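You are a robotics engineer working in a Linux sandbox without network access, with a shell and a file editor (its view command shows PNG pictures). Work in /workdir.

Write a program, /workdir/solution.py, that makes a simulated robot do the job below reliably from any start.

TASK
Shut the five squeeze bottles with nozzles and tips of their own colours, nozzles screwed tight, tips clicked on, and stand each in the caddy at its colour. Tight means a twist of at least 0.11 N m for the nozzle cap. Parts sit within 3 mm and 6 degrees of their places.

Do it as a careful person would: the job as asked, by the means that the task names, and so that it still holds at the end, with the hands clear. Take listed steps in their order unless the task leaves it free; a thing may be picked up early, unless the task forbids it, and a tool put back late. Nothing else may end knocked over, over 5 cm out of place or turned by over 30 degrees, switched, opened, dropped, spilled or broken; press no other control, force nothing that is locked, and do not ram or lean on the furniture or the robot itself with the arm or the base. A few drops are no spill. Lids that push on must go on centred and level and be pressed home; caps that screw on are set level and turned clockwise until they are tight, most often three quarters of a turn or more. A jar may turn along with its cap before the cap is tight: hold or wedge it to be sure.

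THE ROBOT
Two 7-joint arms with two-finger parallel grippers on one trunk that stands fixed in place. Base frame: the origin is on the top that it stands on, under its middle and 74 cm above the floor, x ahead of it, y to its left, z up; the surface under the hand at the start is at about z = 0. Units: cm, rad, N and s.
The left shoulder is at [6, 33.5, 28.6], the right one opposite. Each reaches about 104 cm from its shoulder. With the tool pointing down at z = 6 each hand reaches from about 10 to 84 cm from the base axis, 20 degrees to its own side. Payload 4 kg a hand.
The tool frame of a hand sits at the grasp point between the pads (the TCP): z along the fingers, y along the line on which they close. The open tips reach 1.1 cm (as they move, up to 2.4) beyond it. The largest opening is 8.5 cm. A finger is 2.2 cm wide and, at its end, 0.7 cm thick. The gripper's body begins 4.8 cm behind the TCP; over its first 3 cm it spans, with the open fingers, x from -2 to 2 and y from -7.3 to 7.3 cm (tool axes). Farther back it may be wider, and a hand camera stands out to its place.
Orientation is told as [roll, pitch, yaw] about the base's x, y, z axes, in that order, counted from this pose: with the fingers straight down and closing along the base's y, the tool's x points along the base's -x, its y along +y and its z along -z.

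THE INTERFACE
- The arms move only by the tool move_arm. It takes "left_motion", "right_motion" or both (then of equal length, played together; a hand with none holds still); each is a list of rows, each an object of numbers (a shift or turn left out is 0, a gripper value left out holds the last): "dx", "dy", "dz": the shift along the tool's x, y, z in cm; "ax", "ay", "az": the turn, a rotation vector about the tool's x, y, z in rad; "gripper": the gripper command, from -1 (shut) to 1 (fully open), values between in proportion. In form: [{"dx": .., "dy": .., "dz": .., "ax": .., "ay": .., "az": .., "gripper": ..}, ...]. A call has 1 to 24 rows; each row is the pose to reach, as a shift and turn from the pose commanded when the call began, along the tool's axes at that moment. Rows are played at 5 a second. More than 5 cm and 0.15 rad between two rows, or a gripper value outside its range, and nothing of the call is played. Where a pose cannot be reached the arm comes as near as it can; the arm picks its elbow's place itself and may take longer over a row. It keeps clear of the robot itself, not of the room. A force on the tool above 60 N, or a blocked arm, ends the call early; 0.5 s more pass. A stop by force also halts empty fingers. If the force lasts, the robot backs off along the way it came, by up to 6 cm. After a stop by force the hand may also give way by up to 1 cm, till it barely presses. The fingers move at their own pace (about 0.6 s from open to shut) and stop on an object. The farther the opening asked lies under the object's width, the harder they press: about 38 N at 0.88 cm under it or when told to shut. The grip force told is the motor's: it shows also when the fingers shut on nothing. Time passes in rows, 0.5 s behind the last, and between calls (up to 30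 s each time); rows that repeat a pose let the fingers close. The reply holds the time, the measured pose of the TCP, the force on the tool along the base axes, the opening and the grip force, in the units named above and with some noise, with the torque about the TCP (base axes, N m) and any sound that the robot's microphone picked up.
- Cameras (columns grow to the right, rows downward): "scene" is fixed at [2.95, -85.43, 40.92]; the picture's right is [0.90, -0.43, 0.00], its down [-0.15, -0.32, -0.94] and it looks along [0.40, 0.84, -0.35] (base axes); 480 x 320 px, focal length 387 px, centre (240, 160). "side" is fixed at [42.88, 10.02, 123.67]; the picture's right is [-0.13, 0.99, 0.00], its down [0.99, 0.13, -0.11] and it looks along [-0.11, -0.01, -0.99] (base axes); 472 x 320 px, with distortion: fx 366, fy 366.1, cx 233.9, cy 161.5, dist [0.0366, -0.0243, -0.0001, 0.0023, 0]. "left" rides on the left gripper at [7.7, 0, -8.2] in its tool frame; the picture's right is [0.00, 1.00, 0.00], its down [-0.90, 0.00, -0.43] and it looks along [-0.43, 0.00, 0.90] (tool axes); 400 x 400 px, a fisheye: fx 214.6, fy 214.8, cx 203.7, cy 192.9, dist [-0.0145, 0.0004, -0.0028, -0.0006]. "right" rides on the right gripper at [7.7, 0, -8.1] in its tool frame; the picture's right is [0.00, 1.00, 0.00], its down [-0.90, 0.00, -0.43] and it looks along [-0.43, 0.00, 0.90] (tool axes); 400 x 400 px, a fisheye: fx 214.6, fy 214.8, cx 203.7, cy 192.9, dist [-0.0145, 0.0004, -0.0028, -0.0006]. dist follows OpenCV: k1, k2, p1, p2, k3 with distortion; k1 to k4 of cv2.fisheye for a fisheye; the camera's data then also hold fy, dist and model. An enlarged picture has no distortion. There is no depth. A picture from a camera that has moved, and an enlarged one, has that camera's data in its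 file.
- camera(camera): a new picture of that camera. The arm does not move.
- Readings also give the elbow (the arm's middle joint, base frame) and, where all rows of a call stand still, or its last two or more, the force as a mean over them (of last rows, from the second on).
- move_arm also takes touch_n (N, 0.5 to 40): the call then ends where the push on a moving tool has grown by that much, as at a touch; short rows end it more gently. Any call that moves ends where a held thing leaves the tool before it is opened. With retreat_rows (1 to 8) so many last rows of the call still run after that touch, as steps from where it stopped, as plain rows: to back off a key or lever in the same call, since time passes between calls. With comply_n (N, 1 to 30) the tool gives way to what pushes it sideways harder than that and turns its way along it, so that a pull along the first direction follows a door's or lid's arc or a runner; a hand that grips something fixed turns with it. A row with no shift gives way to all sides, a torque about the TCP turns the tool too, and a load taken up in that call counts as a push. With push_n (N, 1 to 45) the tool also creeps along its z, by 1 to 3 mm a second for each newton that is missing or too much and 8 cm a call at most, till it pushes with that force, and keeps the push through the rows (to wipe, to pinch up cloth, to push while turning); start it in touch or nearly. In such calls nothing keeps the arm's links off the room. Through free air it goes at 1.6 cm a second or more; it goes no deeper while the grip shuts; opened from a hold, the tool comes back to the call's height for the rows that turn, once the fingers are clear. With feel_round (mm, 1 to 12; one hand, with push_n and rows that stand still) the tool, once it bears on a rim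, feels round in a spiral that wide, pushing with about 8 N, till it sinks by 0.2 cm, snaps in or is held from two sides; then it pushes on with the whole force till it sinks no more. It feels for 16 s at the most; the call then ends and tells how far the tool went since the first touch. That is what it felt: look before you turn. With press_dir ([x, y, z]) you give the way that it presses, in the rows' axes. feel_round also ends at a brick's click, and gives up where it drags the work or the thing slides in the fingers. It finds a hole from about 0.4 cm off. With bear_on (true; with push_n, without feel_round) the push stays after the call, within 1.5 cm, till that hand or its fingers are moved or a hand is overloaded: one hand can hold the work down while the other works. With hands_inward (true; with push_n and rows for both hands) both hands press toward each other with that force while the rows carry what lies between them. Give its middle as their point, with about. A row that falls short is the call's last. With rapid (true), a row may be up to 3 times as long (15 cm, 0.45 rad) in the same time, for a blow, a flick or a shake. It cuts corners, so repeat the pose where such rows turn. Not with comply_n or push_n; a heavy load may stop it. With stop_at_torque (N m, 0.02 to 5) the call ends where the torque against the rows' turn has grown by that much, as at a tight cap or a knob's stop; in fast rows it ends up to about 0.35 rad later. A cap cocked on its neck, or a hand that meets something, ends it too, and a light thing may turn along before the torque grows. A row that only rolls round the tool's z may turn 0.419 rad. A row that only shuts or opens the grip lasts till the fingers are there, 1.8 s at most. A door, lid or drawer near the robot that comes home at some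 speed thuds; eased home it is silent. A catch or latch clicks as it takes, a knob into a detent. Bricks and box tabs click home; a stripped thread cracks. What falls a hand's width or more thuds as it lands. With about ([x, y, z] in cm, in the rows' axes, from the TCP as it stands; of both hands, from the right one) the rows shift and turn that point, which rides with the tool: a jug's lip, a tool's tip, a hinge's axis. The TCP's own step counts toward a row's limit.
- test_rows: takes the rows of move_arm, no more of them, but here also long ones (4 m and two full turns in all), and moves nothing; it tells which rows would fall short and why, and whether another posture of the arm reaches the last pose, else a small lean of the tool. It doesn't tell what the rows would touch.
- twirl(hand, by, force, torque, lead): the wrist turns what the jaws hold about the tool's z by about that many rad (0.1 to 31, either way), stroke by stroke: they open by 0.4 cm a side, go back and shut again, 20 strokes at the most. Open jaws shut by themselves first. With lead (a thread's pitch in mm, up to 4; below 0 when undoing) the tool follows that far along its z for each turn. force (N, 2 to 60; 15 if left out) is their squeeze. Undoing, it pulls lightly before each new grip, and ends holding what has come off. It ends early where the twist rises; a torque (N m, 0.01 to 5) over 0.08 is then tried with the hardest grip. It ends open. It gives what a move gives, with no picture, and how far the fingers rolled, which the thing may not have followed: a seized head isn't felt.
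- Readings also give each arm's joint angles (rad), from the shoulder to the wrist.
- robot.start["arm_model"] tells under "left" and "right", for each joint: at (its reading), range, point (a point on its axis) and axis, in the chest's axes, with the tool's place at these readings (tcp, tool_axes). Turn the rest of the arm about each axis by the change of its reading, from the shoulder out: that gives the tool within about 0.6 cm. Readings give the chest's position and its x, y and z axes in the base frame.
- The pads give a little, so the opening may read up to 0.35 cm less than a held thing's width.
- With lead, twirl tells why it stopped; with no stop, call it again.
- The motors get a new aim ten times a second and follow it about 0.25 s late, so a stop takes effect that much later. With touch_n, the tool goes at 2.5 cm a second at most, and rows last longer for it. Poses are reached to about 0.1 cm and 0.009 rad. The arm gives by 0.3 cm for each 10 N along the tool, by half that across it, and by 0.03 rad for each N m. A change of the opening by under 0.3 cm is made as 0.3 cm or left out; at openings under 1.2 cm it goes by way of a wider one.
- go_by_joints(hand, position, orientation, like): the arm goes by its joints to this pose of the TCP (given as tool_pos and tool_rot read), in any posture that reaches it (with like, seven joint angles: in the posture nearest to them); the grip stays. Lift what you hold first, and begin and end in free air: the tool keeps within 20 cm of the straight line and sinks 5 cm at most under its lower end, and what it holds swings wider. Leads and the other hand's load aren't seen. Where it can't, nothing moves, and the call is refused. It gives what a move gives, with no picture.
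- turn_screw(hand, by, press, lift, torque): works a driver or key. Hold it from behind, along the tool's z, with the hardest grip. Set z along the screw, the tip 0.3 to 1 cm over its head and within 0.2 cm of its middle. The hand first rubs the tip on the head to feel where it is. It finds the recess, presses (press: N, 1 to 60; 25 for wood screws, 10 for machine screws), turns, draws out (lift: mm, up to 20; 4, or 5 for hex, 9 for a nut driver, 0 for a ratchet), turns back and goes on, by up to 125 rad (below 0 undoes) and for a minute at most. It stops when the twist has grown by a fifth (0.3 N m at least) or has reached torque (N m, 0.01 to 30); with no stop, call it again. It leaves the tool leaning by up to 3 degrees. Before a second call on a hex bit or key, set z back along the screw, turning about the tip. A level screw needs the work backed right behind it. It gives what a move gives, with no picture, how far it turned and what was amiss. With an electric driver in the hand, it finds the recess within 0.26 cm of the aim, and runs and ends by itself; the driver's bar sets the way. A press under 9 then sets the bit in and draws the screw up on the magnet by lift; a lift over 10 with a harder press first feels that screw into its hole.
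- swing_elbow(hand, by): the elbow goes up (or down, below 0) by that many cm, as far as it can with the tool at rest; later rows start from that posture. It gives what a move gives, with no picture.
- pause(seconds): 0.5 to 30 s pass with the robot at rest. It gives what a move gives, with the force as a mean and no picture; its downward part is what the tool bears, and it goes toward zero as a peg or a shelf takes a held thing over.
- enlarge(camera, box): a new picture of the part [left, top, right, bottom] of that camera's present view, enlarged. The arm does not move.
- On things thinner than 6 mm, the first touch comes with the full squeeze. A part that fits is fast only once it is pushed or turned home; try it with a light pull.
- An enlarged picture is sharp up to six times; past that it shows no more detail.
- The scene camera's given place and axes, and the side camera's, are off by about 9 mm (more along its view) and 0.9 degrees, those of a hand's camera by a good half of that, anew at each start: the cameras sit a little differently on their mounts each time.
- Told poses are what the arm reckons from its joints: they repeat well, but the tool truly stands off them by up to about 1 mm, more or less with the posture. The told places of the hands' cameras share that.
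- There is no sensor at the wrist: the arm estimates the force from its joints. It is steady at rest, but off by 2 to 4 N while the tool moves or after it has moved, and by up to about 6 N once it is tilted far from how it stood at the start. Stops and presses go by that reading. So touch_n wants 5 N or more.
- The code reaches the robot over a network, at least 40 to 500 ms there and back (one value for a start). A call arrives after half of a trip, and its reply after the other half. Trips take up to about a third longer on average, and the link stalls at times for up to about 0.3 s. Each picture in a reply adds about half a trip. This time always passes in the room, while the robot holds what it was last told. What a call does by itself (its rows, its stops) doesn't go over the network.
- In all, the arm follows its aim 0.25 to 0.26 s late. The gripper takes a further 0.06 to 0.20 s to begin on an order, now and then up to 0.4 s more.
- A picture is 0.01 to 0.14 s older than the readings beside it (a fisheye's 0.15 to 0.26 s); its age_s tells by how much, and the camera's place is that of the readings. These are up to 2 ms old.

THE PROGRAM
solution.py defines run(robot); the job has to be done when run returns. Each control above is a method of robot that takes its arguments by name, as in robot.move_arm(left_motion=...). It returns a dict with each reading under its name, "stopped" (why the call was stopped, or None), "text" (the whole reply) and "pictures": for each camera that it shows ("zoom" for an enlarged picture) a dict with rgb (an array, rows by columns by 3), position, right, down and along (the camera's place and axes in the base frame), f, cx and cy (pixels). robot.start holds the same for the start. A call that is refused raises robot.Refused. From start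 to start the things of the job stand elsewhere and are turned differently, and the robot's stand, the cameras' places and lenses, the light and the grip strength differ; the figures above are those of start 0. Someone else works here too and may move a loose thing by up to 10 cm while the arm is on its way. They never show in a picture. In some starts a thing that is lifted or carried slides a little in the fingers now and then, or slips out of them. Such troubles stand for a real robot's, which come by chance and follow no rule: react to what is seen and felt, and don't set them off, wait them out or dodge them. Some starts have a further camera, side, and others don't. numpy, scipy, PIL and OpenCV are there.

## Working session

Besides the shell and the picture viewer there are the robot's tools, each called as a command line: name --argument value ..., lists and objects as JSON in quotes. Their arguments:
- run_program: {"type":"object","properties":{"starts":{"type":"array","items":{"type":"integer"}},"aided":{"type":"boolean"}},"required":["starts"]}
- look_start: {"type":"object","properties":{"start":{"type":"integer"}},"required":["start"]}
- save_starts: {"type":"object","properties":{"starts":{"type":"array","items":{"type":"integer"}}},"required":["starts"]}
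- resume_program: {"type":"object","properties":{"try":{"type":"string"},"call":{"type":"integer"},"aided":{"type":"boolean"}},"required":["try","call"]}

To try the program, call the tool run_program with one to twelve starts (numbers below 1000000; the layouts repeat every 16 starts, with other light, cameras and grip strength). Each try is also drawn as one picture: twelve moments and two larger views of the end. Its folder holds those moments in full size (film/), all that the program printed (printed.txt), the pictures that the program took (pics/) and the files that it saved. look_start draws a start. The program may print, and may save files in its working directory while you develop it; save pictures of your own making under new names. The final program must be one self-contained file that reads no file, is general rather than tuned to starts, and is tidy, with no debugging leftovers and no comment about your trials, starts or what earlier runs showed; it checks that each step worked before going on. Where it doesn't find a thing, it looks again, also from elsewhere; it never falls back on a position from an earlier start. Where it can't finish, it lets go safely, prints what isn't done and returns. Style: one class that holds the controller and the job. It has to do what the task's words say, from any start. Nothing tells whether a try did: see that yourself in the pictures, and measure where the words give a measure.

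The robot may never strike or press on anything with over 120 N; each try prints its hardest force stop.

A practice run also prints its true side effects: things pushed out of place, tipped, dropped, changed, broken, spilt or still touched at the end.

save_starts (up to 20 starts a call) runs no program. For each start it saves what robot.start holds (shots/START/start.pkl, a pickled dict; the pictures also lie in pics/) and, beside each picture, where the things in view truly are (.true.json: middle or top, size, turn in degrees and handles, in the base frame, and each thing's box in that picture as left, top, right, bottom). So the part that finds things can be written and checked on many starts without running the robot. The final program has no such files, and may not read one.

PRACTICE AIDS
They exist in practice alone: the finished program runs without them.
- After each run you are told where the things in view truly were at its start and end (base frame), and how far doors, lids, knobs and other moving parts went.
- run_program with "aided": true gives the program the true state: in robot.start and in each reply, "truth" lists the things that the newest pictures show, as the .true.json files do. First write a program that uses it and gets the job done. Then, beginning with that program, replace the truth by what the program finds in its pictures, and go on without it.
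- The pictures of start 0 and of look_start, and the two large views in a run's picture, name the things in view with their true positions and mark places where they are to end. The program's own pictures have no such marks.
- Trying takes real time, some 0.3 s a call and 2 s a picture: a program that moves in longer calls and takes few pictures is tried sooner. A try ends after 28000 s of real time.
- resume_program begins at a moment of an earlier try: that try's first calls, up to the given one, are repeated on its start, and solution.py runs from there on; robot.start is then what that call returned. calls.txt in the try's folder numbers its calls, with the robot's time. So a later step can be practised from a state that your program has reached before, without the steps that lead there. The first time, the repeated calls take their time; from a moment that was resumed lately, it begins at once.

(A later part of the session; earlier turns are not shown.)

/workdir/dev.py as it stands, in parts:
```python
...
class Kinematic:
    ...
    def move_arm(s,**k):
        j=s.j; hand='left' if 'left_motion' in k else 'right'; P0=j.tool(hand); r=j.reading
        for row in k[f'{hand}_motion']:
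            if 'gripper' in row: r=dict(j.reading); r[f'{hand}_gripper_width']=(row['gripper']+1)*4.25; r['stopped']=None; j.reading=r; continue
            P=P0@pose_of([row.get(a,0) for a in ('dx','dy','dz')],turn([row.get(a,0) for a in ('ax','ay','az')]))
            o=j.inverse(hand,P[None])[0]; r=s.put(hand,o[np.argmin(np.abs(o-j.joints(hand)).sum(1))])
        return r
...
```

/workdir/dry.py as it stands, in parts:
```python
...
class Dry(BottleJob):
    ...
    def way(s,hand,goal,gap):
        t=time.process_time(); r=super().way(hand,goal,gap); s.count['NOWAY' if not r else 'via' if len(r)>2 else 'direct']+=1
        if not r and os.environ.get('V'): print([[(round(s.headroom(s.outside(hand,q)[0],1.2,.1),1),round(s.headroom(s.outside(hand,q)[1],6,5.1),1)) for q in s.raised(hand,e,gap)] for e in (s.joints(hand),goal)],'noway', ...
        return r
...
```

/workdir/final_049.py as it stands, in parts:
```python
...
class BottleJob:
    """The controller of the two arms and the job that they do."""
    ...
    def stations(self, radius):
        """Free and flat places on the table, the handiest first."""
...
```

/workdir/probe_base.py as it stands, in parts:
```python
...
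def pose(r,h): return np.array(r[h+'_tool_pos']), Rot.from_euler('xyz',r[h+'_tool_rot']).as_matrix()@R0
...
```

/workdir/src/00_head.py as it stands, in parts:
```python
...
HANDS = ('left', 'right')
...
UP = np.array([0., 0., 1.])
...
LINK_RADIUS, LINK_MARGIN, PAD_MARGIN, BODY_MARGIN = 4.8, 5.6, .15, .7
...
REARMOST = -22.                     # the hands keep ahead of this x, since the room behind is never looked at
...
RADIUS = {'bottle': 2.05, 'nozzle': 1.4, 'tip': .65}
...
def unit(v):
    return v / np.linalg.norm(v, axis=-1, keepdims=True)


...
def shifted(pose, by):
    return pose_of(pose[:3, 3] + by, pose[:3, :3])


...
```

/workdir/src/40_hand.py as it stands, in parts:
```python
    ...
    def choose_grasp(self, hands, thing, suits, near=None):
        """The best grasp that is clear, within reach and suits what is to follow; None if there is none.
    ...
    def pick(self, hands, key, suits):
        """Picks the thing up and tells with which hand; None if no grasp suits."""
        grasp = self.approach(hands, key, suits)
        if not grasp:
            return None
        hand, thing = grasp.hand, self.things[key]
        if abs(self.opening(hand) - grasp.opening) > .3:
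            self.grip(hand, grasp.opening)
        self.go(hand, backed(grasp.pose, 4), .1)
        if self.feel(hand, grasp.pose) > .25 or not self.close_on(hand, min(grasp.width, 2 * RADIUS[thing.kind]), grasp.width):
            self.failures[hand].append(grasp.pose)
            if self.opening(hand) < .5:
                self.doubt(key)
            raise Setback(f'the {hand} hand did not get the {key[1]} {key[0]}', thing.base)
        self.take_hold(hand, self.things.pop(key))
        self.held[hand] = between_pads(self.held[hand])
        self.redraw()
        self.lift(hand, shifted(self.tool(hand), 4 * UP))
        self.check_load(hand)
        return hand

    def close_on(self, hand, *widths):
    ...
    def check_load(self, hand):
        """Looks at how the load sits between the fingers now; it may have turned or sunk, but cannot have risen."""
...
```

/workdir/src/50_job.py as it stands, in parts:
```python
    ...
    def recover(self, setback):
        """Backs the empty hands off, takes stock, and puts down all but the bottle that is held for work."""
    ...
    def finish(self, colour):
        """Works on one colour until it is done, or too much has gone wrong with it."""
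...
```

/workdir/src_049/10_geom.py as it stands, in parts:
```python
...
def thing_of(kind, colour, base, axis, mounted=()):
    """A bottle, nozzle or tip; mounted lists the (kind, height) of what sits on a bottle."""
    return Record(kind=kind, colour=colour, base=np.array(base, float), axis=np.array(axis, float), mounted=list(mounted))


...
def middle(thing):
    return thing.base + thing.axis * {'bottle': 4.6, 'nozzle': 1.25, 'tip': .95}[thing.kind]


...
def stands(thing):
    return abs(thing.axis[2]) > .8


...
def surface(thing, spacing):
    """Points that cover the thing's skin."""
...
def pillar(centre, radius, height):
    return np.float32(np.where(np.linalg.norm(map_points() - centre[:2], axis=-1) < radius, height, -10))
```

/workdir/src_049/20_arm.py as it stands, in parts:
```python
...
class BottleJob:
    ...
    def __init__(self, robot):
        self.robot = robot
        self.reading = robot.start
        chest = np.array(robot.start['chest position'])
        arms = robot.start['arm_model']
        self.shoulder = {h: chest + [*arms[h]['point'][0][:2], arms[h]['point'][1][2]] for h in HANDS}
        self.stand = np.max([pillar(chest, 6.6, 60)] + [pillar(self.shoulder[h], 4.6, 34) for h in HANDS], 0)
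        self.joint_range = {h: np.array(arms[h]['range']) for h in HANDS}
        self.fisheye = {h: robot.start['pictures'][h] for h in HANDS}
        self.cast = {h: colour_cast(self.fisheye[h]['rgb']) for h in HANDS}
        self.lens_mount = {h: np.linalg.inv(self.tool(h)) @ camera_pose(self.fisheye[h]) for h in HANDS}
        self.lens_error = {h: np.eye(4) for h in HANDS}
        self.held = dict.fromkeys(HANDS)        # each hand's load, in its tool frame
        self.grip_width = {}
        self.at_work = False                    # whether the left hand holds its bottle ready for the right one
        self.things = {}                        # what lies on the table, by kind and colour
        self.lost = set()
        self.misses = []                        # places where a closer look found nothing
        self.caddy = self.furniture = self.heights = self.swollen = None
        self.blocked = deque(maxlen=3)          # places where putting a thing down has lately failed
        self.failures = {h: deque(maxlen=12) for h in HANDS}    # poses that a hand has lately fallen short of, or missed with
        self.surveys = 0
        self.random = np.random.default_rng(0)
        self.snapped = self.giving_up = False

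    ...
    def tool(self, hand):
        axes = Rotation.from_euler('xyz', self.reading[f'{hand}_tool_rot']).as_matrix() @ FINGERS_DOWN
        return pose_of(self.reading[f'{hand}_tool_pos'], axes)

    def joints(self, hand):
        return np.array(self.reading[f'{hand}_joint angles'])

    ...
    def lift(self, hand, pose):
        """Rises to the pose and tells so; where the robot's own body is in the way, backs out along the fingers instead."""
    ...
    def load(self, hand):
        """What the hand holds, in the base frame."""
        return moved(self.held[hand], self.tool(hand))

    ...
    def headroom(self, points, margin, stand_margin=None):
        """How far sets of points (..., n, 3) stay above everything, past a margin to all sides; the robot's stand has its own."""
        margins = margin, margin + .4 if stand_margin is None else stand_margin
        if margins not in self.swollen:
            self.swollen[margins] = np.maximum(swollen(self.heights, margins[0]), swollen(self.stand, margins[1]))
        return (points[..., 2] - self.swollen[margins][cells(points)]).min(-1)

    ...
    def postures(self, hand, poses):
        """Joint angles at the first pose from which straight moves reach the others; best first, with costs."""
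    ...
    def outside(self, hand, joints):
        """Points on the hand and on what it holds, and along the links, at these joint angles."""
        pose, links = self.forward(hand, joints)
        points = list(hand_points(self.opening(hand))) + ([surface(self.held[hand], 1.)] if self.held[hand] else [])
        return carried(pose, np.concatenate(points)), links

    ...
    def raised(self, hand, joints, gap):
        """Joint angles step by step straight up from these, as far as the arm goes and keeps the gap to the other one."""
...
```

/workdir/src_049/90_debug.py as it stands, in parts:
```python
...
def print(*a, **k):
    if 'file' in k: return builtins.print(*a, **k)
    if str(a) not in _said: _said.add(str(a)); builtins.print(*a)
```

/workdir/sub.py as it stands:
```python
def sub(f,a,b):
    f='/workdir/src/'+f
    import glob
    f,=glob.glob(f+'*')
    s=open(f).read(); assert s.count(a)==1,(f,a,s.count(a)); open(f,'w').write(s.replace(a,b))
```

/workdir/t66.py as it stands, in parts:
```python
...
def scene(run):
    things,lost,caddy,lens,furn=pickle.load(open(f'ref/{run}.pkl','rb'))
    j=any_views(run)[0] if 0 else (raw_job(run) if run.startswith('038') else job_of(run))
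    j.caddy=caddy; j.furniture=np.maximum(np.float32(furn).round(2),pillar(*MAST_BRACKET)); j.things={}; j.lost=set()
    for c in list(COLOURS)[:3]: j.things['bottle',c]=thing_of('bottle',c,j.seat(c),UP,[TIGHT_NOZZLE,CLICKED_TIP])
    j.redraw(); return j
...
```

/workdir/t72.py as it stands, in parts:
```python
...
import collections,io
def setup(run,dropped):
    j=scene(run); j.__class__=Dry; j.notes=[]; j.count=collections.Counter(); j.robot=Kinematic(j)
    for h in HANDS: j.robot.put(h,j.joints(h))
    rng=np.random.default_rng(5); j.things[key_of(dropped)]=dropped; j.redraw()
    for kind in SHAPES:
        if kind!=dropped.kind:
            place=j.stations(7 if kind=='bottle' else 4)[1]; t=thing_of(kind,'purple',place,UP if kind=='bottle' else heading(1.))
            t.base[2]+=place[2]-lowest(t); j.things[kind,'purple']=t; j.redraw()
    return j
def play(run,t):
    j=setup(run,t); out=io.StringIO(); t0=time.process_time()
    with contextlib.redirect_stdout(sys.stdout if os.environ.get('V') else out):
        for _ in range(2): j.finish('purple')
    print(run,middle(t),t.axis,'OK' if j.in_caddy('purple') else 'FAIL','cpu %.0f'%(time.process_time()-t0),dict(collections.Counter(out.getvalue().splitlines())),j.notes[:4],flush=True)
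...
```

```bash
cd /workdir && python - <<'E'
from sub import sub
sub('20','''        self.stand = np.max([pillar(chest, 6.6, 60)] + [pillar(self.shoulder[h], 4.6, 34) for h in HANDS], 0)''','''        self.posts = [(chest, 6.6, 60)] + [(self.shoulder[h], 4.6, 34) for h in HANDS]
        self.stand = np.max([pillar(*post) for post in self.posts], 0)''')
sub('40','''        self.lift(hand, shifted(self.tool(hand), 4 * UP))
        self.check_load(hand)
        return hand
''','''        self.lift(hand, shifted(self.tool(hand), 4 * UP + self.off_stand(self.load(hand))))
        self.check_load(hand)
        return hand

    def off_stand(self, thing):
        """The level shift that takes a thing far enough from the robot's stand for a way to begin there."""
        for centre, radius, _ in self.posts:
            offset = min((surface(thing, .5) - centre) * [1, 1, 0], key=np.linalg.norm)
            if np.linalg.norm(offset) < radius + 1:
                return unit(offset) * (radius + 1.2) - offset
        return np.zeros(3)
''')
E
sed -i "s/        for _ in range(2): j.finish('purple')/        j.finish('purple')/" t72.py
python - <<'E'
s=open('/workdir/t72.py').read()
s=s.replace("def setup(","_r=Dry.recover\ndef recover(s,sb):\n    s.count['sb']+=1\n    if s.count['sb']>3: raise KeyboardInterrupt\n    _r(s,sb)\nDry.recover=recover\ndef setup(").replace("        j.finish('purple')","        with contextlib.suppress(KeyboardInterrupt): j.finish('purple')")
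open('/workdir/t72.py','w').write(s)
E
export OMP_NUM_THREADS=1 OPENBLAS_NUM_THREADS=1; timeout 100 python -u t72.py case 2>&1 | cut -c1-400; (timeout 450 python -u t72.py bottle 1 30 4 > d1.txt 2>&1 &); timeout 450 python -u t72.py nozzle 2 30 5 > d2.txt 2>&1; cut -c1-250 d1.txt d2.txt
```

```text
033_start3 [-6.73  8.62  2.05] [-0.19  0.98  0.  ] OK cpu 12 {} ['R:b-purple']
033_start2 [ 4.1  -9.06  2.05] [ 0.88 -0.47  0.  ] OK cpu 7 {} ['R:b-purple']
033_start3 [ 9.22 45.26  2.05] [0.9  0.43 0.  ] OK cpu 10 {} ['R:b-purple']
033_start1 [ 7.2  20.7   2.05] [-0.41 -0.91  0.  ] OK cpu 7 {} ['R:b-purple']
033_start5 [  3.3  -43.87   2.05] [-0.22 -0.98  0.  ] OK cpu 11 {} ['R:b-purple']
033_start7 [ 17.44 -30.6    2.05] [ 0.79 -0.62  0.  ] OK cpu 5 {} []
033_start8 [  0.95 -39.     2.05] [ 0.96 -0.29  0.  ] OK cpu 8 {} ['R:b-purple']
033_start5 [-7.32  8.76  2.05] [ 0.32 -0.95  0.  ] OK cpu 13 {} ['R:b-purple']
033_start8 [13.66 29.51  2.05] [0.89 0.45 0.  ] OK cpu 7 {} ['R:b-purple']
033_start8 [ 13.   -26.51   2.05] [ 0.62 -0.79  0.  ] OK cpu 7 {} ['R:b-purple']
033_start1 [ 10.94 -27.93   2.05] [-0.87  0.49  0.  ] FAIL cpu 2 {'purple: the purple bottle cannot be grasped': 1} ['R:b-purple']
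033_start7 [ -4.17 -25.52   2.05] [ 0.59 -0.81  0.  ] OK cpu 7 {} ['R:b-purple']
033_start11 [  7.92 -22.16   2.05] [0.6 0.8 0. ] OK cpu 7 {} ['R:b-purple']
033_start8 [-4.23 25.47  2.05] [0.25 0.97 0.  ] OK cpu 8 {} ['R:b-purple']
033_start3 [  6.63 -25.9    2.05] [ 0.92 -0.38  0.  ] FAIL cpu 1 {'purple: the purple bottle cannot be grasped': 1} ['R:b-purple']
033_start4 [ 2.77 22.2   2.05] [-0.85 -0.53  0.  ] OK cpu 7 {} ['R:b-purple']
033_start13 [ -3.55 -36.54   2.05] [0.34 0.94 0.  ] OK cpu 6 {} ['R:b-purple']
033_start5 [-1.93 -9.77  2.05] [0.79 0.61 0.  ] FAIL cpu 4 {'purple: no sure grasp on the purple bottle was found': 1, 'purple: the purple bottle was not found': 1} ['R:b-purple']
033_start10 [  1.46 -40.3    2.05] [ 0.46 -0.89  0.  ] OK cpu 7 {} ['R:b-purple']
033_start3 [  4.03 -41.32   2.05] [-0.99  0.13  0.  ] OK cpu 10 {} ['R:b-purple']
033_start4 [ 12.59 -44.83   2.05] [ 0.81 -0.59  0.  ] OK cpu 6 {} ['R:b-purple']
033_start8 [ 5.26 25.    2.05] [0.9  0.44 0.  ] OK cpu 8 {} ['R:b-purple']
033_start7 [ 3.11 41.7   2.05] [-1.   -0.06  0.  ] OK cpu 12 {} ['R:b-purple']
033_start9 [  0.55 -44.22   2.05] [-0.23 -0.97  0.  ] OK cpu 8 {} ['R:b-purple']
033_start8 [  2.76 -21.77   2.05] [ 0.87 -0.49  0.  ] OK cpu 6 {} ['R:b-purple']
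033_start13 [-1.21 25.51  2.05] [ 0.89 -0.45  0.  ] OK cpu 8 {} ['R:b-purple']
033_start8 [  7.11 -24.73   1.4 ] [0.76 0.65 0.  ] OK cpu 5 {} []
033_start11 [15.91 30.71  1.4 ] [-0.9   0.43  0.  ] OK cpu 7 {} ['R:n-purple']
033_start5 [ 6.97 24.29  1.4 ] [-0.96  0.29  0.  ] OK cpu 7 {} ['R:n-purple']
033_start9 [ -2.94 -28.35   1.4 ] [0.3  0.95 0.  ] OK cpu 12 {} ['R:n-purple']
033_start7 [-7.32 -4.79  1.4 ] [-0.96 -0.27  0.  ] FAIL cpu 6 {'purple: no sure grasp on the purple nozzle was found': 1, 'purple: the purple nozzle was not found': 1} ['R:n-purple']
033_start4 [10.19  0.7   1.4 ] [0.96 0.27 0.  ] OK cpu 5 {} []
033_start7 [ -4.76 -39.13   1.4 ] [0.83 0.56 0.  ] OK cpu 9 {} ['R:n-purple']
033_start7 [ 0.4  37.41  1.4 ] [0.9  0.43 0.  ] OK cpu 9 {} ['R:n-purple']
033_start11 [ 15.08 -39.6    1.4 ] [0.85 0.53 0.  ] OK cpu 5 {} []
033_start0 [13.37 28.37  1.4 ] [-0.77 -0.63  0.  ] OK cpu 7 {} ['R:n-purple']
033_start4 [ 2.2  41.59  1.4 ] [-0.46 -0.89  0.  ] OK cpu 7 {} ['R:n-purple']
033_start7 [ 15.83 -33.82   1.4 ] [0.88 0.47 0.  ] OK cpu 5 {} []
033_start1 [3.46 6.73 1.4 ] [0.9  0.43 0.  ] FAIL cpu 5 {'purple: the purple nozzle cannot be grasped': 1} ['R:n-purple', 'R:n-purple']
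033_start9 [ 16.83 -33.72   1.4 ] [0.2  0.98 0.  ] OK cpu 5 {} []
033_start10 [  0.07 -28.08   1.4 ] [-0.98 -0.17  0.  ] FAIL cpu 6 {'purple: no sure grasp on the purple nozzle was found': 1, 'purple: the purple nozzle was not found': 1} []
033_start0 [10.11 22.19  1.4 ] [-0.28  0.96  0.  ] OK cpu 5 {} []
033_start1 [-5.18 -7.14  1.4 ] [-0.51 -0.86  0.  ] FAIL cpu 6 {'purple: no sure grasp on the purple nozzle was found': 1, 'purple: the purple nozzle was not found': 1} []
033_start0 [-3.12  9.01  1.4 ] [-1.    0.09  0.  ] FAIL cpu 5 {'purple: the purple nozzle cannot be grasped': 1} ['R:n-purple', 'R:n-purple']
033_start13 [ -5.26 -31.05   1.4 ] [0.95 0.31 0.  ] FAIL cpu 6 {'purple: no sure grasp on the purple nozzle was found': 1, 'purple: the purple nozzle was not found': 1} ['R:n-purple']
033_start10 [8.9  0.58 1.4 ] [-0.13  0.99  0.  ] FAIL cpu 4 {'purple: the purple nozzle cannot be grasped': 1} ['R:n-purple', 'R:n-purple']
033_start3 [ -1.16 -29.49   1.4 ] [0.31 0.95 0.  ] FAIL cpu 6 {'purple: no sure grasp on the purple nozzle was found': 1, 'purple: the purple nozzle was not found': 1} ['R:n-purple']
033_start3 [-1.35 29.    1.4 ] [-1.   -0.06  0.  ] FAIL cpu 6 {'purple: no sure grasp on the purple nozzle was found': 1, 'purple: the purple nozzle was not found': 1} ['R:n-purple']
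033_start5 [  3.67 -22.07   1.4 ] [ 0.41 -0.91  0.  ] OK cpu 7 {} ['R:n-purple']
033_start11 [  0.4  -40.96   1.4 ] [ 0.55 -0.84  0.  ] OK cpu 5 {} []
033_start4 [ 11.26 -25.26   1.4 ] [0.99 0.15 0.  ] OK cpu 4 {} []
033_start13 [ 1.49 24.6   1.4 ] [ 0.91 -0.41  0.  ] OK cpu 5 {} []
033_start3 [-7.09 -6.27  1.4 ] [-1.    0.04  0.  ] FAIL cpu 6 {'purple: no sure grasp on the purple nozzle was found': 1, 'purple: the purple nozzle was not found': 1} ['R:n-purple']
033_start13 [-6.04 -2.13  1.4 ] [-0.09  1.    0.  ] FAIL cpu 5 {'purple: the purple nozzle cannot be grasped': 1} ['R:n-purple', 'R:n-purple']
033_start0 [15.66 36.91  1.4 ] [ 0.84 -0.54  0.  ] OK cpu 5 {} []
033_start1 [  0.79 -10.65   1.4 ] [-0.13  0.99  0.  ] OK cpu 6 {} ['R:n-purple']
```

```bash
cd /workdir && cat > t73.py <<'E'
from t72 import *
import dry
cases=[('033_start5','bottle',(-1.93,-9.77),(.79,.61)),('033_start7','nozzle',(-7.32,-4.79),(-.96,-.27)),('033_start10','nozzle',(.07,-28.08),(-.98,-.17)),('033_start1','nozzle',(-5.18,-7.14),(-.51,-.86)),('033_start13','nozzle',(-5.26,-31.05),(.95,.31)),('033_start3','nozzle',(-1.35,29.),(-1,-.06))]
for run,kind,p,a in cases:
    t=thing_of(kind,'purple',[0,0,0],unit(np.r_[a,0.])); t.base+=np.r_[p,RADIUS[kind]]-middle(t)
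    j=setup(run,t); g=j.choose_grasp(HANDS,t,anyhow); h=g.hand
    q=j.postures(h,g.poses)[0][0]; j.reading[f'{h}_gripper_width']=g.opening
    print(run,kind,p,h,g.pose[:3,3],g.pose[:3,2],round(g.cost,1))
    for r in j.raised(h,q,-np.inf):
        P,L=j.outside(h,r); print('    room %.1f  rear %.1f links %.1f'%(j.headroom(P,1.2,.2).min(),P[:,0].min(),j.headroom(L,LINK_RADIUS+1.2,3.2).min()),end=';')
    print('\n    way',j.way(h,q,-np.inf) is not None)
E
export OMP_NUM_THREADS=1 OPENBLAS_NUM_THREADS=1; python t73.py
```

```text
033_start5 bottle (-1.93, -9.77) right [ -4.02 -11.38   2.59] [ 0.56  0.43 -0.71] 3.7
    room 7.7  rear -27.6 links 15.6;    room 12.7  rear -27.6 links 20.6;    room 17.7  rear -27.6 links 25.6;    room 22.7  rear -27.6 links 12.6;    room 27.7  rear -27.6 links 13.0;    room 32.7  rear -27.6 links 13.2;    room 37.7  rear -27.6 links 13.4;
    way False
033_start7 nozzle (-7.32, -4.79) right [-7.69 -5.25  2.76] [ 0.47  0.33 -0.82] 4.7
    room 9.0  rear -29.3 links 18.8;    room 14.0  rear -29.3 links 23.8;    room 19.0  rear -29.3 links 12.3;    room 24.0  rear -29.3 links 12.8;    room 29.0  rear -29.3 links 13.1;    room 34.0  rear -29.3 links 13.2;    room 39.0  rear -29.3 links 13.3;
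    way False
033_start10 nozzle (0.07, -28.08) right [ -0.4  -27.66   2.64] [ 0.66 -0.24 -0.71] 5.4
    room 7.7  rear -26.7 links 15.7;    room 12.7  rear -26.7 links 20.7;    room 17.7  rear -26.7 links 25.7;    room 22.7  rear -26.7 links 30.7;    room 27.7  rear -26.7 links 35.7;    room 32.7  rear -26.7 links 40.7;
    way False
033_start1 nozzle (-5.18, -7.14) right [-5.94 -7.41  3.33] [ 0.45  0.32 -0.84] 4.5
    room 9.1  rear -25.4 links 19.9;    room 14.1  rear -25.4 links 24.9;    room 19.1  rear -25.4 links 12.3;    room 24.1  rear -25.4 links 12.6;    room 29.1  rear -25.4 links 12.8;    room 34.1  rear -25.4 links 12.8;    room 39.1  rear -25.4 links 12.9;
    way False
033_start13 nozzle (-5.26, -31.05) right [ -6.43 -31.43   2.64] [ 0.67  0.22 -0.71] 2.0
    room 7.6  rear -32.9 links 15.7;    room 12.6  rear -32.9 links 20.7;    room 17.6  rear -32.9 links 25.7;    room 22.6  rear -32.9 links 30.7;    room 27.6  rear -32.9 links 35.7;    room 32.6  rear -32.9 links 40.7;
    way False
033_start3 nozzle (-1.35, 29.0) left [-1.88 28.97  2.64] [ 0.71  0.04 -0.71] 2.2
    room 7.6  rear -28.4 links 15.7;    room 12.6  rear -28.4 links 20.7;    room 17.6  rear -28.4 links 25.7;    room 22.6  rear -28.4 links 30.7;    room 27.6  rear -28.4 links 35.7;    room 32.6  rear -28.4 links 40.7;
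    way False
```

```bash
cd /workdir && python - <<'E'
from sub import sub
sub('00',"REARMOST = -22.                     # the hands keep ahead of this x, since the room behind is never looked at","REARMOST = -22.                     # detours keep the hands ahead of this x, since the room behind is never looked at")
sub('00',"MAST_BRACKET = (4., 0.), 4.1, 11.    # middle","MAST_BRACKET = (4., 0.), 4.1, 11.   # middle")
sub('20','''stands(self.load(hand))

        def clear(a, b, margin):''','''stands(self.load(hand))
        rear = min(REARMOST, self.outside(hand, np.array([self.joints(hand), goal]))[0][..., 0].min() - 3)

        def clear(a, b, margin):''')
sub('20',"points[..., 0].min() > REARMOST","points[..., 0].min() > rear")
E
export OMP_NUM_THREADS=1 OPENBLAS_NUM_THREADS=1; python t73.py | grep way;  (timeout 500 python -u t72.py tip 3 30 5 > d1.txt 2>&1 &); timeout 500 python -u t72.py nozzle 2 30 5 > d2.txt 2>&1; sleep 20; grep -c OK d1.txt d2.txt; grep -v "OK cpu [0-9]* {}" d1.txt d2.txt | cut -c1-250
```

```text
    way True
    way True
    way True
    way True
    way True
    way True
d1.txt:18
d2.txt:26
d1.txt:033_start4 [6.34 5.86 0.65] [0.18 0.98 0.  ] FAIL cpu 6 {'purple: the purple tip was not found': 1} ['R:t-purple']
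d1.txt:033_start5 [  6.74 -27.37   0.65] [ 0.46 -0.89  0.  ] FAIL cpu 5 {'purple: the purple tip was not found': 1} ['R:t-purple']
d1.txt:033_start2 [-6.84 -4.8   0.65] [-0.92  0.4   0.  ] FAIL cpu 5 {'purple: the purple tip was not found': 1} ['R:t-purple']
d1.txt:033_start10 [3.28 6.49 0.65] [-0.38  0.92  0.  ] FAIL cpu 4 {'purple: the purple tip was not found': 1} ['R:t-purple']
d1.txt:033_start1 [-2.93 -8.59  0.65] [ 0.28 -0.96  0.  ] FAIL cpu 5 {'purple: the purple tip was not found': 1} ['R:t-purple']
d1.txt:033_start8 [ 1.69 -5.74  0.65] [0.98 0.17 0.  ] FAIL cpu 5 {'purple: the purple tip was not found': 1} ['R:t-purple']
d1.txt:033_start10 [ 5.2  27.12  0.65] [ 0.78 -0.62  0.  ] FAIL cpu 5 {'purple: the purple tip was not found': 1} ['R:t-purple']
d1.txt:033_start13 [  0.28 -32.97   0.65] [-0.13  0.99  0.  ] FAIL cpu 5 {'purple: the purple tip was not found': 1} ['R:t-purple']
d1.txt:Traceback (most recent call last):
d1.txt:  File "/workdir/t72.py", line 36, in <module>
d1.txt:    if (under.max()<.5 or under.max()==11 and np.sort(np.unique(under))[-2]<.5) and 0<d<float(sys.argv[4]) and middle(t)[0]>-8: break
d1.txt:                                              ~~~~~~~~~~~~~~~~~~~~~~~~~^^^^
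d1.txt:IndexError: index -2 is out of bounds for axis 0 with size 1
d2.txt:033_start1 [3.46 6.73 1.4 ] [0.9  0.43 0.  ] FAIL cpu 4 {'purple: the purple nozzle cannot be grasped': 1} ['R:n-purple', 'R:n-purple']
d2.txt:033_start0 [-3.12  9.01  1.4 ] [-1.    0.09  0.  ] FAIL cpu 5 {'purple: the purple nozzle cannot be grasped': 1} ['R:n-purple', 'R:n-purple']
d2.txt:033_start10 [8.9  0.58 1.4 ] [-0.13  0.99  0.  ] FAIL cpu 5 {'purple: the purple nozzle cannot be grasped': 1} ['R:n-purple', 'R:n-purple']
d2.txt:033_start13 [-6.04 -2.13  1.4 ] [-0.09  1.    0.  ] FAIL cpu 5 {'purple: the purple nozzle cannot be grasped': 1} ['R:n-purple', 'R:n-purple']
```

```bash
cd /workdir && cat > solution.py <<'E'
import numpy as np
def run(robot):
    def twist(r): return (r['right_moment'][2] - r['left_moment'][2]) / 2
    def turn(angle, rows, sink=0., **o):
        return robot.move_arm(right_motion=[{'az': t, 'dz': sink + t * .3 / (2 * np.pi)} for t in np.linspace(0, angle, rows).tolist()], **o)
    r = robot.start
    z = r['right_tool_pos'][2]
    print('start', twist(r), r['right_tool_rot'], r['right_joint angles'][6])
    back = 3.3
    for k in range(5):
        r = robot.move_arm(right_motion=[{'gripper': .08}] * 2)
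        robot.move_arm(right_motion=[{'az': -t, 'dz': r['right_tool_pos'][2] - z - .1} for t in np.linspace(0, back, 12).tolist()])
        s = robot.move_arm(right_motion=[{'gripper': -1}] * 2)
        a = turn(4.7, 24, .15, stop_at_torque=.3)
        b = turn(.25, 6)
        back = (s['right_tool_rot'][2] - b['right_tool_rot'][2] + .5) % (2 * np.pi) - .5
        print(k, (a['stopped'] or '')[:20], 'twist %.2f %.2f %.2f' % (twist(s), twist(a), twist(b)), 'angle %.2f' % back, a.get('heard'), b.get('heard'))
    robot.move_arm(right_motion=[{'gripper': .08}] * 2)
E
```

```text
(no output)
```

resume_program --try "049_start4006" --call 231

```text
start 4006: the program ran to its end; ended at 385 s after 26 calls; force stops 0; side effects: sq teal is still touched; picture: runs/051_start4006/film.png
truly, at the start (base frame, cm): bottle caddy middle [32.6, 12.1, 2.1], turned -15.0 degrees; squeeze bottle middle [40.4, 45.6, 6.4], turned -68.0 degrees; squeeze bottle middle [34.7, 60.8, 5.5], turned 11.0 degrees; squeeze bottle middle [40.6, 37.0, 6.4], turned -83.0 degrees; squeeze bottle middle [23.7, 25.2, 5.5], turned 90.0 degrees; squeeze bottle middle [28.6, 39.7, 6.4], turned 32.0 degrees; nozzle cap middle [33.1, -39.9, 1.4], turned -137.0 degrees; tip cap middle [19.6, -13.6, 0.6], turned 170.0 degrees; nozzle cap middle [43.7, -23.4, 2.3], turned 161.0 degrees; tip cap middle [40.6, -6.3, 0.7], turned -174.0 degrees; nozzle cap middle [33.4, -27.8, 2.3], turned 17.0 degrees; tip cap middle [57.8, -19.1, 0.7], turned -57.0 degrees; nozzle cap middle [22.4, -16.7, 2.3], turned -157.0 degrees; tip cap middle [41.9, -35.6, 1.6], turned -37.0 degrees; nozzle cap middle [26.5, 0.8, 1.4], turned 154.0 degrees; tip cap middle [32.9, -15.6, 1.6], turned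 61.0 degrees
truly, at the end (base frame, cm): bottle caddy middle [32.6, 12.1, 2.1], turned -15.0 degrees; squeeze bottle middle [40.4, 45.6, 6.4], turned -68.0 degrees; squeeze bottle middle [34.7, 60.8, 5.5], turned 11.0 degrees; squeeze bottle middle [40.6, 37.0, 6.4], turned -83.0 degrees; squeeze bottle middle [31.0, -9.5, 24.7], turned 78.0 degrees; squeeze bottle middle [28.6, 39.7, 6.4], turned 32.0 degrees; nozzle cap middle [33.1, -39.9, 1.4], turned -137.0 degrees; tip cap middle [19.6, -13.6, 0.6], turned 170.0 degrees; nozzle cap middle [43.6, -23.7, 2.3], turned -109.0 degrees; tip cap middle [40.6, -6.3, 0.7], turned -174.0 degrees; nozzle cap middle [33.4, -28.1, 2.3], turned -72.0 degrees; tip cap middle [57.8, -19.1, 0.7], turned -57.0 degrees; nozzle cap middle [31.1, -9.5, 30.9], turned -69.0 degrees; tip cap middle [41.7, -35.9, 1.5], turned -127.0 degrees; nozzle cap middle [26.5, 0.8, 1.4], turned 154.0 degrees; tip cap middle [33.2, -15.7, 1.5], turned -28.0 degrees
start 0.435 [0.012, 0.01, 2.857] -1.119
0 stopped in row 3 (ri twist 0.07 0.04 0.77 angle 0.28 None None
1 stopped in row 3 (ri twist 0.05 0.03 0.77 angle 0.27 None None
2 stopped in row 3 (ri twist 0.02 -0.07 0.59 angle 0.27 None None
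3 stopped in row 3 (ri twist -0.03 -0.09 0.57 angle 0.28 None None
4 stopped in row 3 (ri twist -0.10 0.06 0.68 angle 0.28 None None
```

```bash
cd /workdir && cat > t74.py <<'E'
from t72 import *
del Dry.screw_on
_s=BottleJob.turn_stroke
def ts(s):
    r=_s(s); print('stroke',r,file=sys.stderr); return r
Dry.turn_stroke=ts
t=thing_of('bottle','purple',[25,30,0.],UP); j=scene('033_start3'); t.base=j.stations(4)[2]; play('033_start3',t)
E
export OMP_NUM_THREADS=1 OPENBLAS_NUM_THREADS=1; python t74.py; python dry.py s10; cat src/[0-8]*.py > solution.py && python -m py_compile solution.py && awk 'length>140{print FNR": "length}' solution.py; rm -rf src_052; cp -r src src_052; cp solution.py final_052.py; diff final_049.py solution.py
```

```text
033_start3 [19.   8.   4.6] [0. 0. 1.] OK cpu 4 {} []
029_start3 10 cpu 35 gap 2.4 {'direct': 140, 'park': 23, 'via': 3} te/pu/or/ye/pi R:b-purple R:n-purple R:b-orange R:n-pink | OK
34,35c34,35
< MAST_BRACKET = (4., 0.), 4.1, 11.    # middle, radius and height of a plate that juts out of the robot's mast
< REARMOST = -22.                     # the hands keep ahead of this x, since the room behind is never looked at
---
> MAST_BRACKET = (4., 0.), 4.1, 11.   # middle, radius and height of a plate that juts out of the robot's mast
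> REARMOST = -22.                     # detours keep the hands ahead of this x, since the room behind is never looked at
73,74c73,74
< # Screwing a nozzle on: cm a turn, rad a stroke, and the torque in N m that ends a stroke
< THREAD_PITCH, STROKE, TIGHTENING_TORQUE = .3, 4.7, .3
---
> # Screwing a nozzle on: cm a turn, the least rad down the whole thread, rad a stroke, and the N m that end a stroke
> THREAD_PITCH, THREAD_ANGLE, STROKE, TIGHTENING_TORQUE = .3, 11.8, 4.7, .3
401c401,402
<         self.stand = np.max([pillar(chest, 6.6, 60)] + [pillar(self.shoulder[h], 4.6, 34) for h in HANDS], 0)
---
>         self.posts = [(chest, 6.6, 60)] + [(self.shoulder[h], 4.6, 34) for h in HANDS]
>         self.stand = np.max([pillar(*post) for post in self.posts], 0)
610a612
>         rear = min(REARMOST, self.outside(hand, np.array([self.joints(hand), goal]))[0][..., 0].min() - 3)
615c617
<             return (self.headroom(points, margin, margin - 1).min() > 0 and points[..., 0].min() > REARMOST
---
>             return (self.headroom(points, margin, margin - 1).min() > 0 and points[..., 0].min() > rear
1527c1529
<         self.lift(hand, shifted(self.tool(hand), 4 * UP))
---
>         self.lift(hand, shifted(self.tool(hand), 4 * UP + self.off_stand(self.load(hand))))
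1530a1533,1540
>     def off_stand(self, thing):
>         """The level shift that takes a thing far enough from the robot's stand for a way to begin there."""
>         for centre, radius, _ in self.posts:
>             offset = min((surface(thing, .5) - centre) * [1, 1, 0], key=np.linalg.norm)
>             if np.linalg.norm(offset) < radius + 1:
>                 return unit(offset) * (radius + 1.2) - offset
>         return np.zeros(3)
> 
1860,1861c1870,1871
<     def screw_on(self):
<         """Turns the nozzle stroke by stroke, until it is felt to be tight and seen to be down the thread.
---
>     def turn_stroke(self):
>         """Turns the nozzle by one stroke; tells how far the hand turned, and whether the nozzle stood firm against it.
1865,1874c1875,1895
<         for stroke in range(7):
<             self.grasp_top(by_nozzle=True, wound_back=True)
<             tight = stroke > 3
<             if self.turn_nozzle(STROKE, 24, sink=.15, stop_at_torque=TIGHTENING_TORQUE):
<                 eased = self.twist()
<                 self.turn_nozzle(.25, 6)
<                 tight |= self.twist() - eased > .2
<             self.grip('right', 2 * RADIUS['nozzle'] + 1.8)
<             self.go('right', backed(self.tool('right'), 6))
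<             if tight:
---
>         self.grasp_top(by_nozzle=True, wound_back=True)
>         start, firm = azimuth_of(self.tool('right')[:3, 0]), False
>         if self.turn_nozzle(STROKE, 24, sink=.15, stop_at_torque=TIGHTENING_TORQUE):
>             eased = self.twist()
>             self.turn_nozzle(.25, 6)
>             firm = self.twist() - eased > .2
>         angle = (start - azimuth_of(self.tool('right')[:3, 0]) + .5) % (2 * np.pi) - .5
>         self.grip('right', 2 * RADIUS['nozzle'] + 1.8)
>         self.go('right', backed(self.tool('right'), 6))
>         return angle, firm
> 
>     def screw_on(self):
>         """Turns the nozzle until it is felt to be tight and seen to be down the thread.
> 
>         The arms reckon the twist only roughly, so a firm stop short of the thread's length counts only if it comes again.
>         """
>         turned, firm_stops = 0., 0
>         for _ in range(8):
>             angle, firm = self.turn_stroke()
>             turned, firm_stops = turned + angle, firm_stops + 1 if firm else 0
>             if firm_stops > 1 or turned > THREAD_ANGLE + 2 * STROKE * (not firm):
1877c1898
<                 if off_axis(nozzle.base, bottle)[0] < TIGHT_NOZZLE[1] + .2 and angle_between(nozzle.axis, bottle.axis) < .08:
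---
>                 if off_axis(nozzle.base, bottle)[0] < TIGHT_NOZZLE[1] + .05 and angle_between(nozzle.axis, bottle.axis) < .08:
stroke (np.float64(4.7), False)
stroke (np.float64(4.7), False)
stroke (np.float64(4.7), False)
stroke (np.float64(4.7), False)
stroke (np.float64(4.7), False)
```

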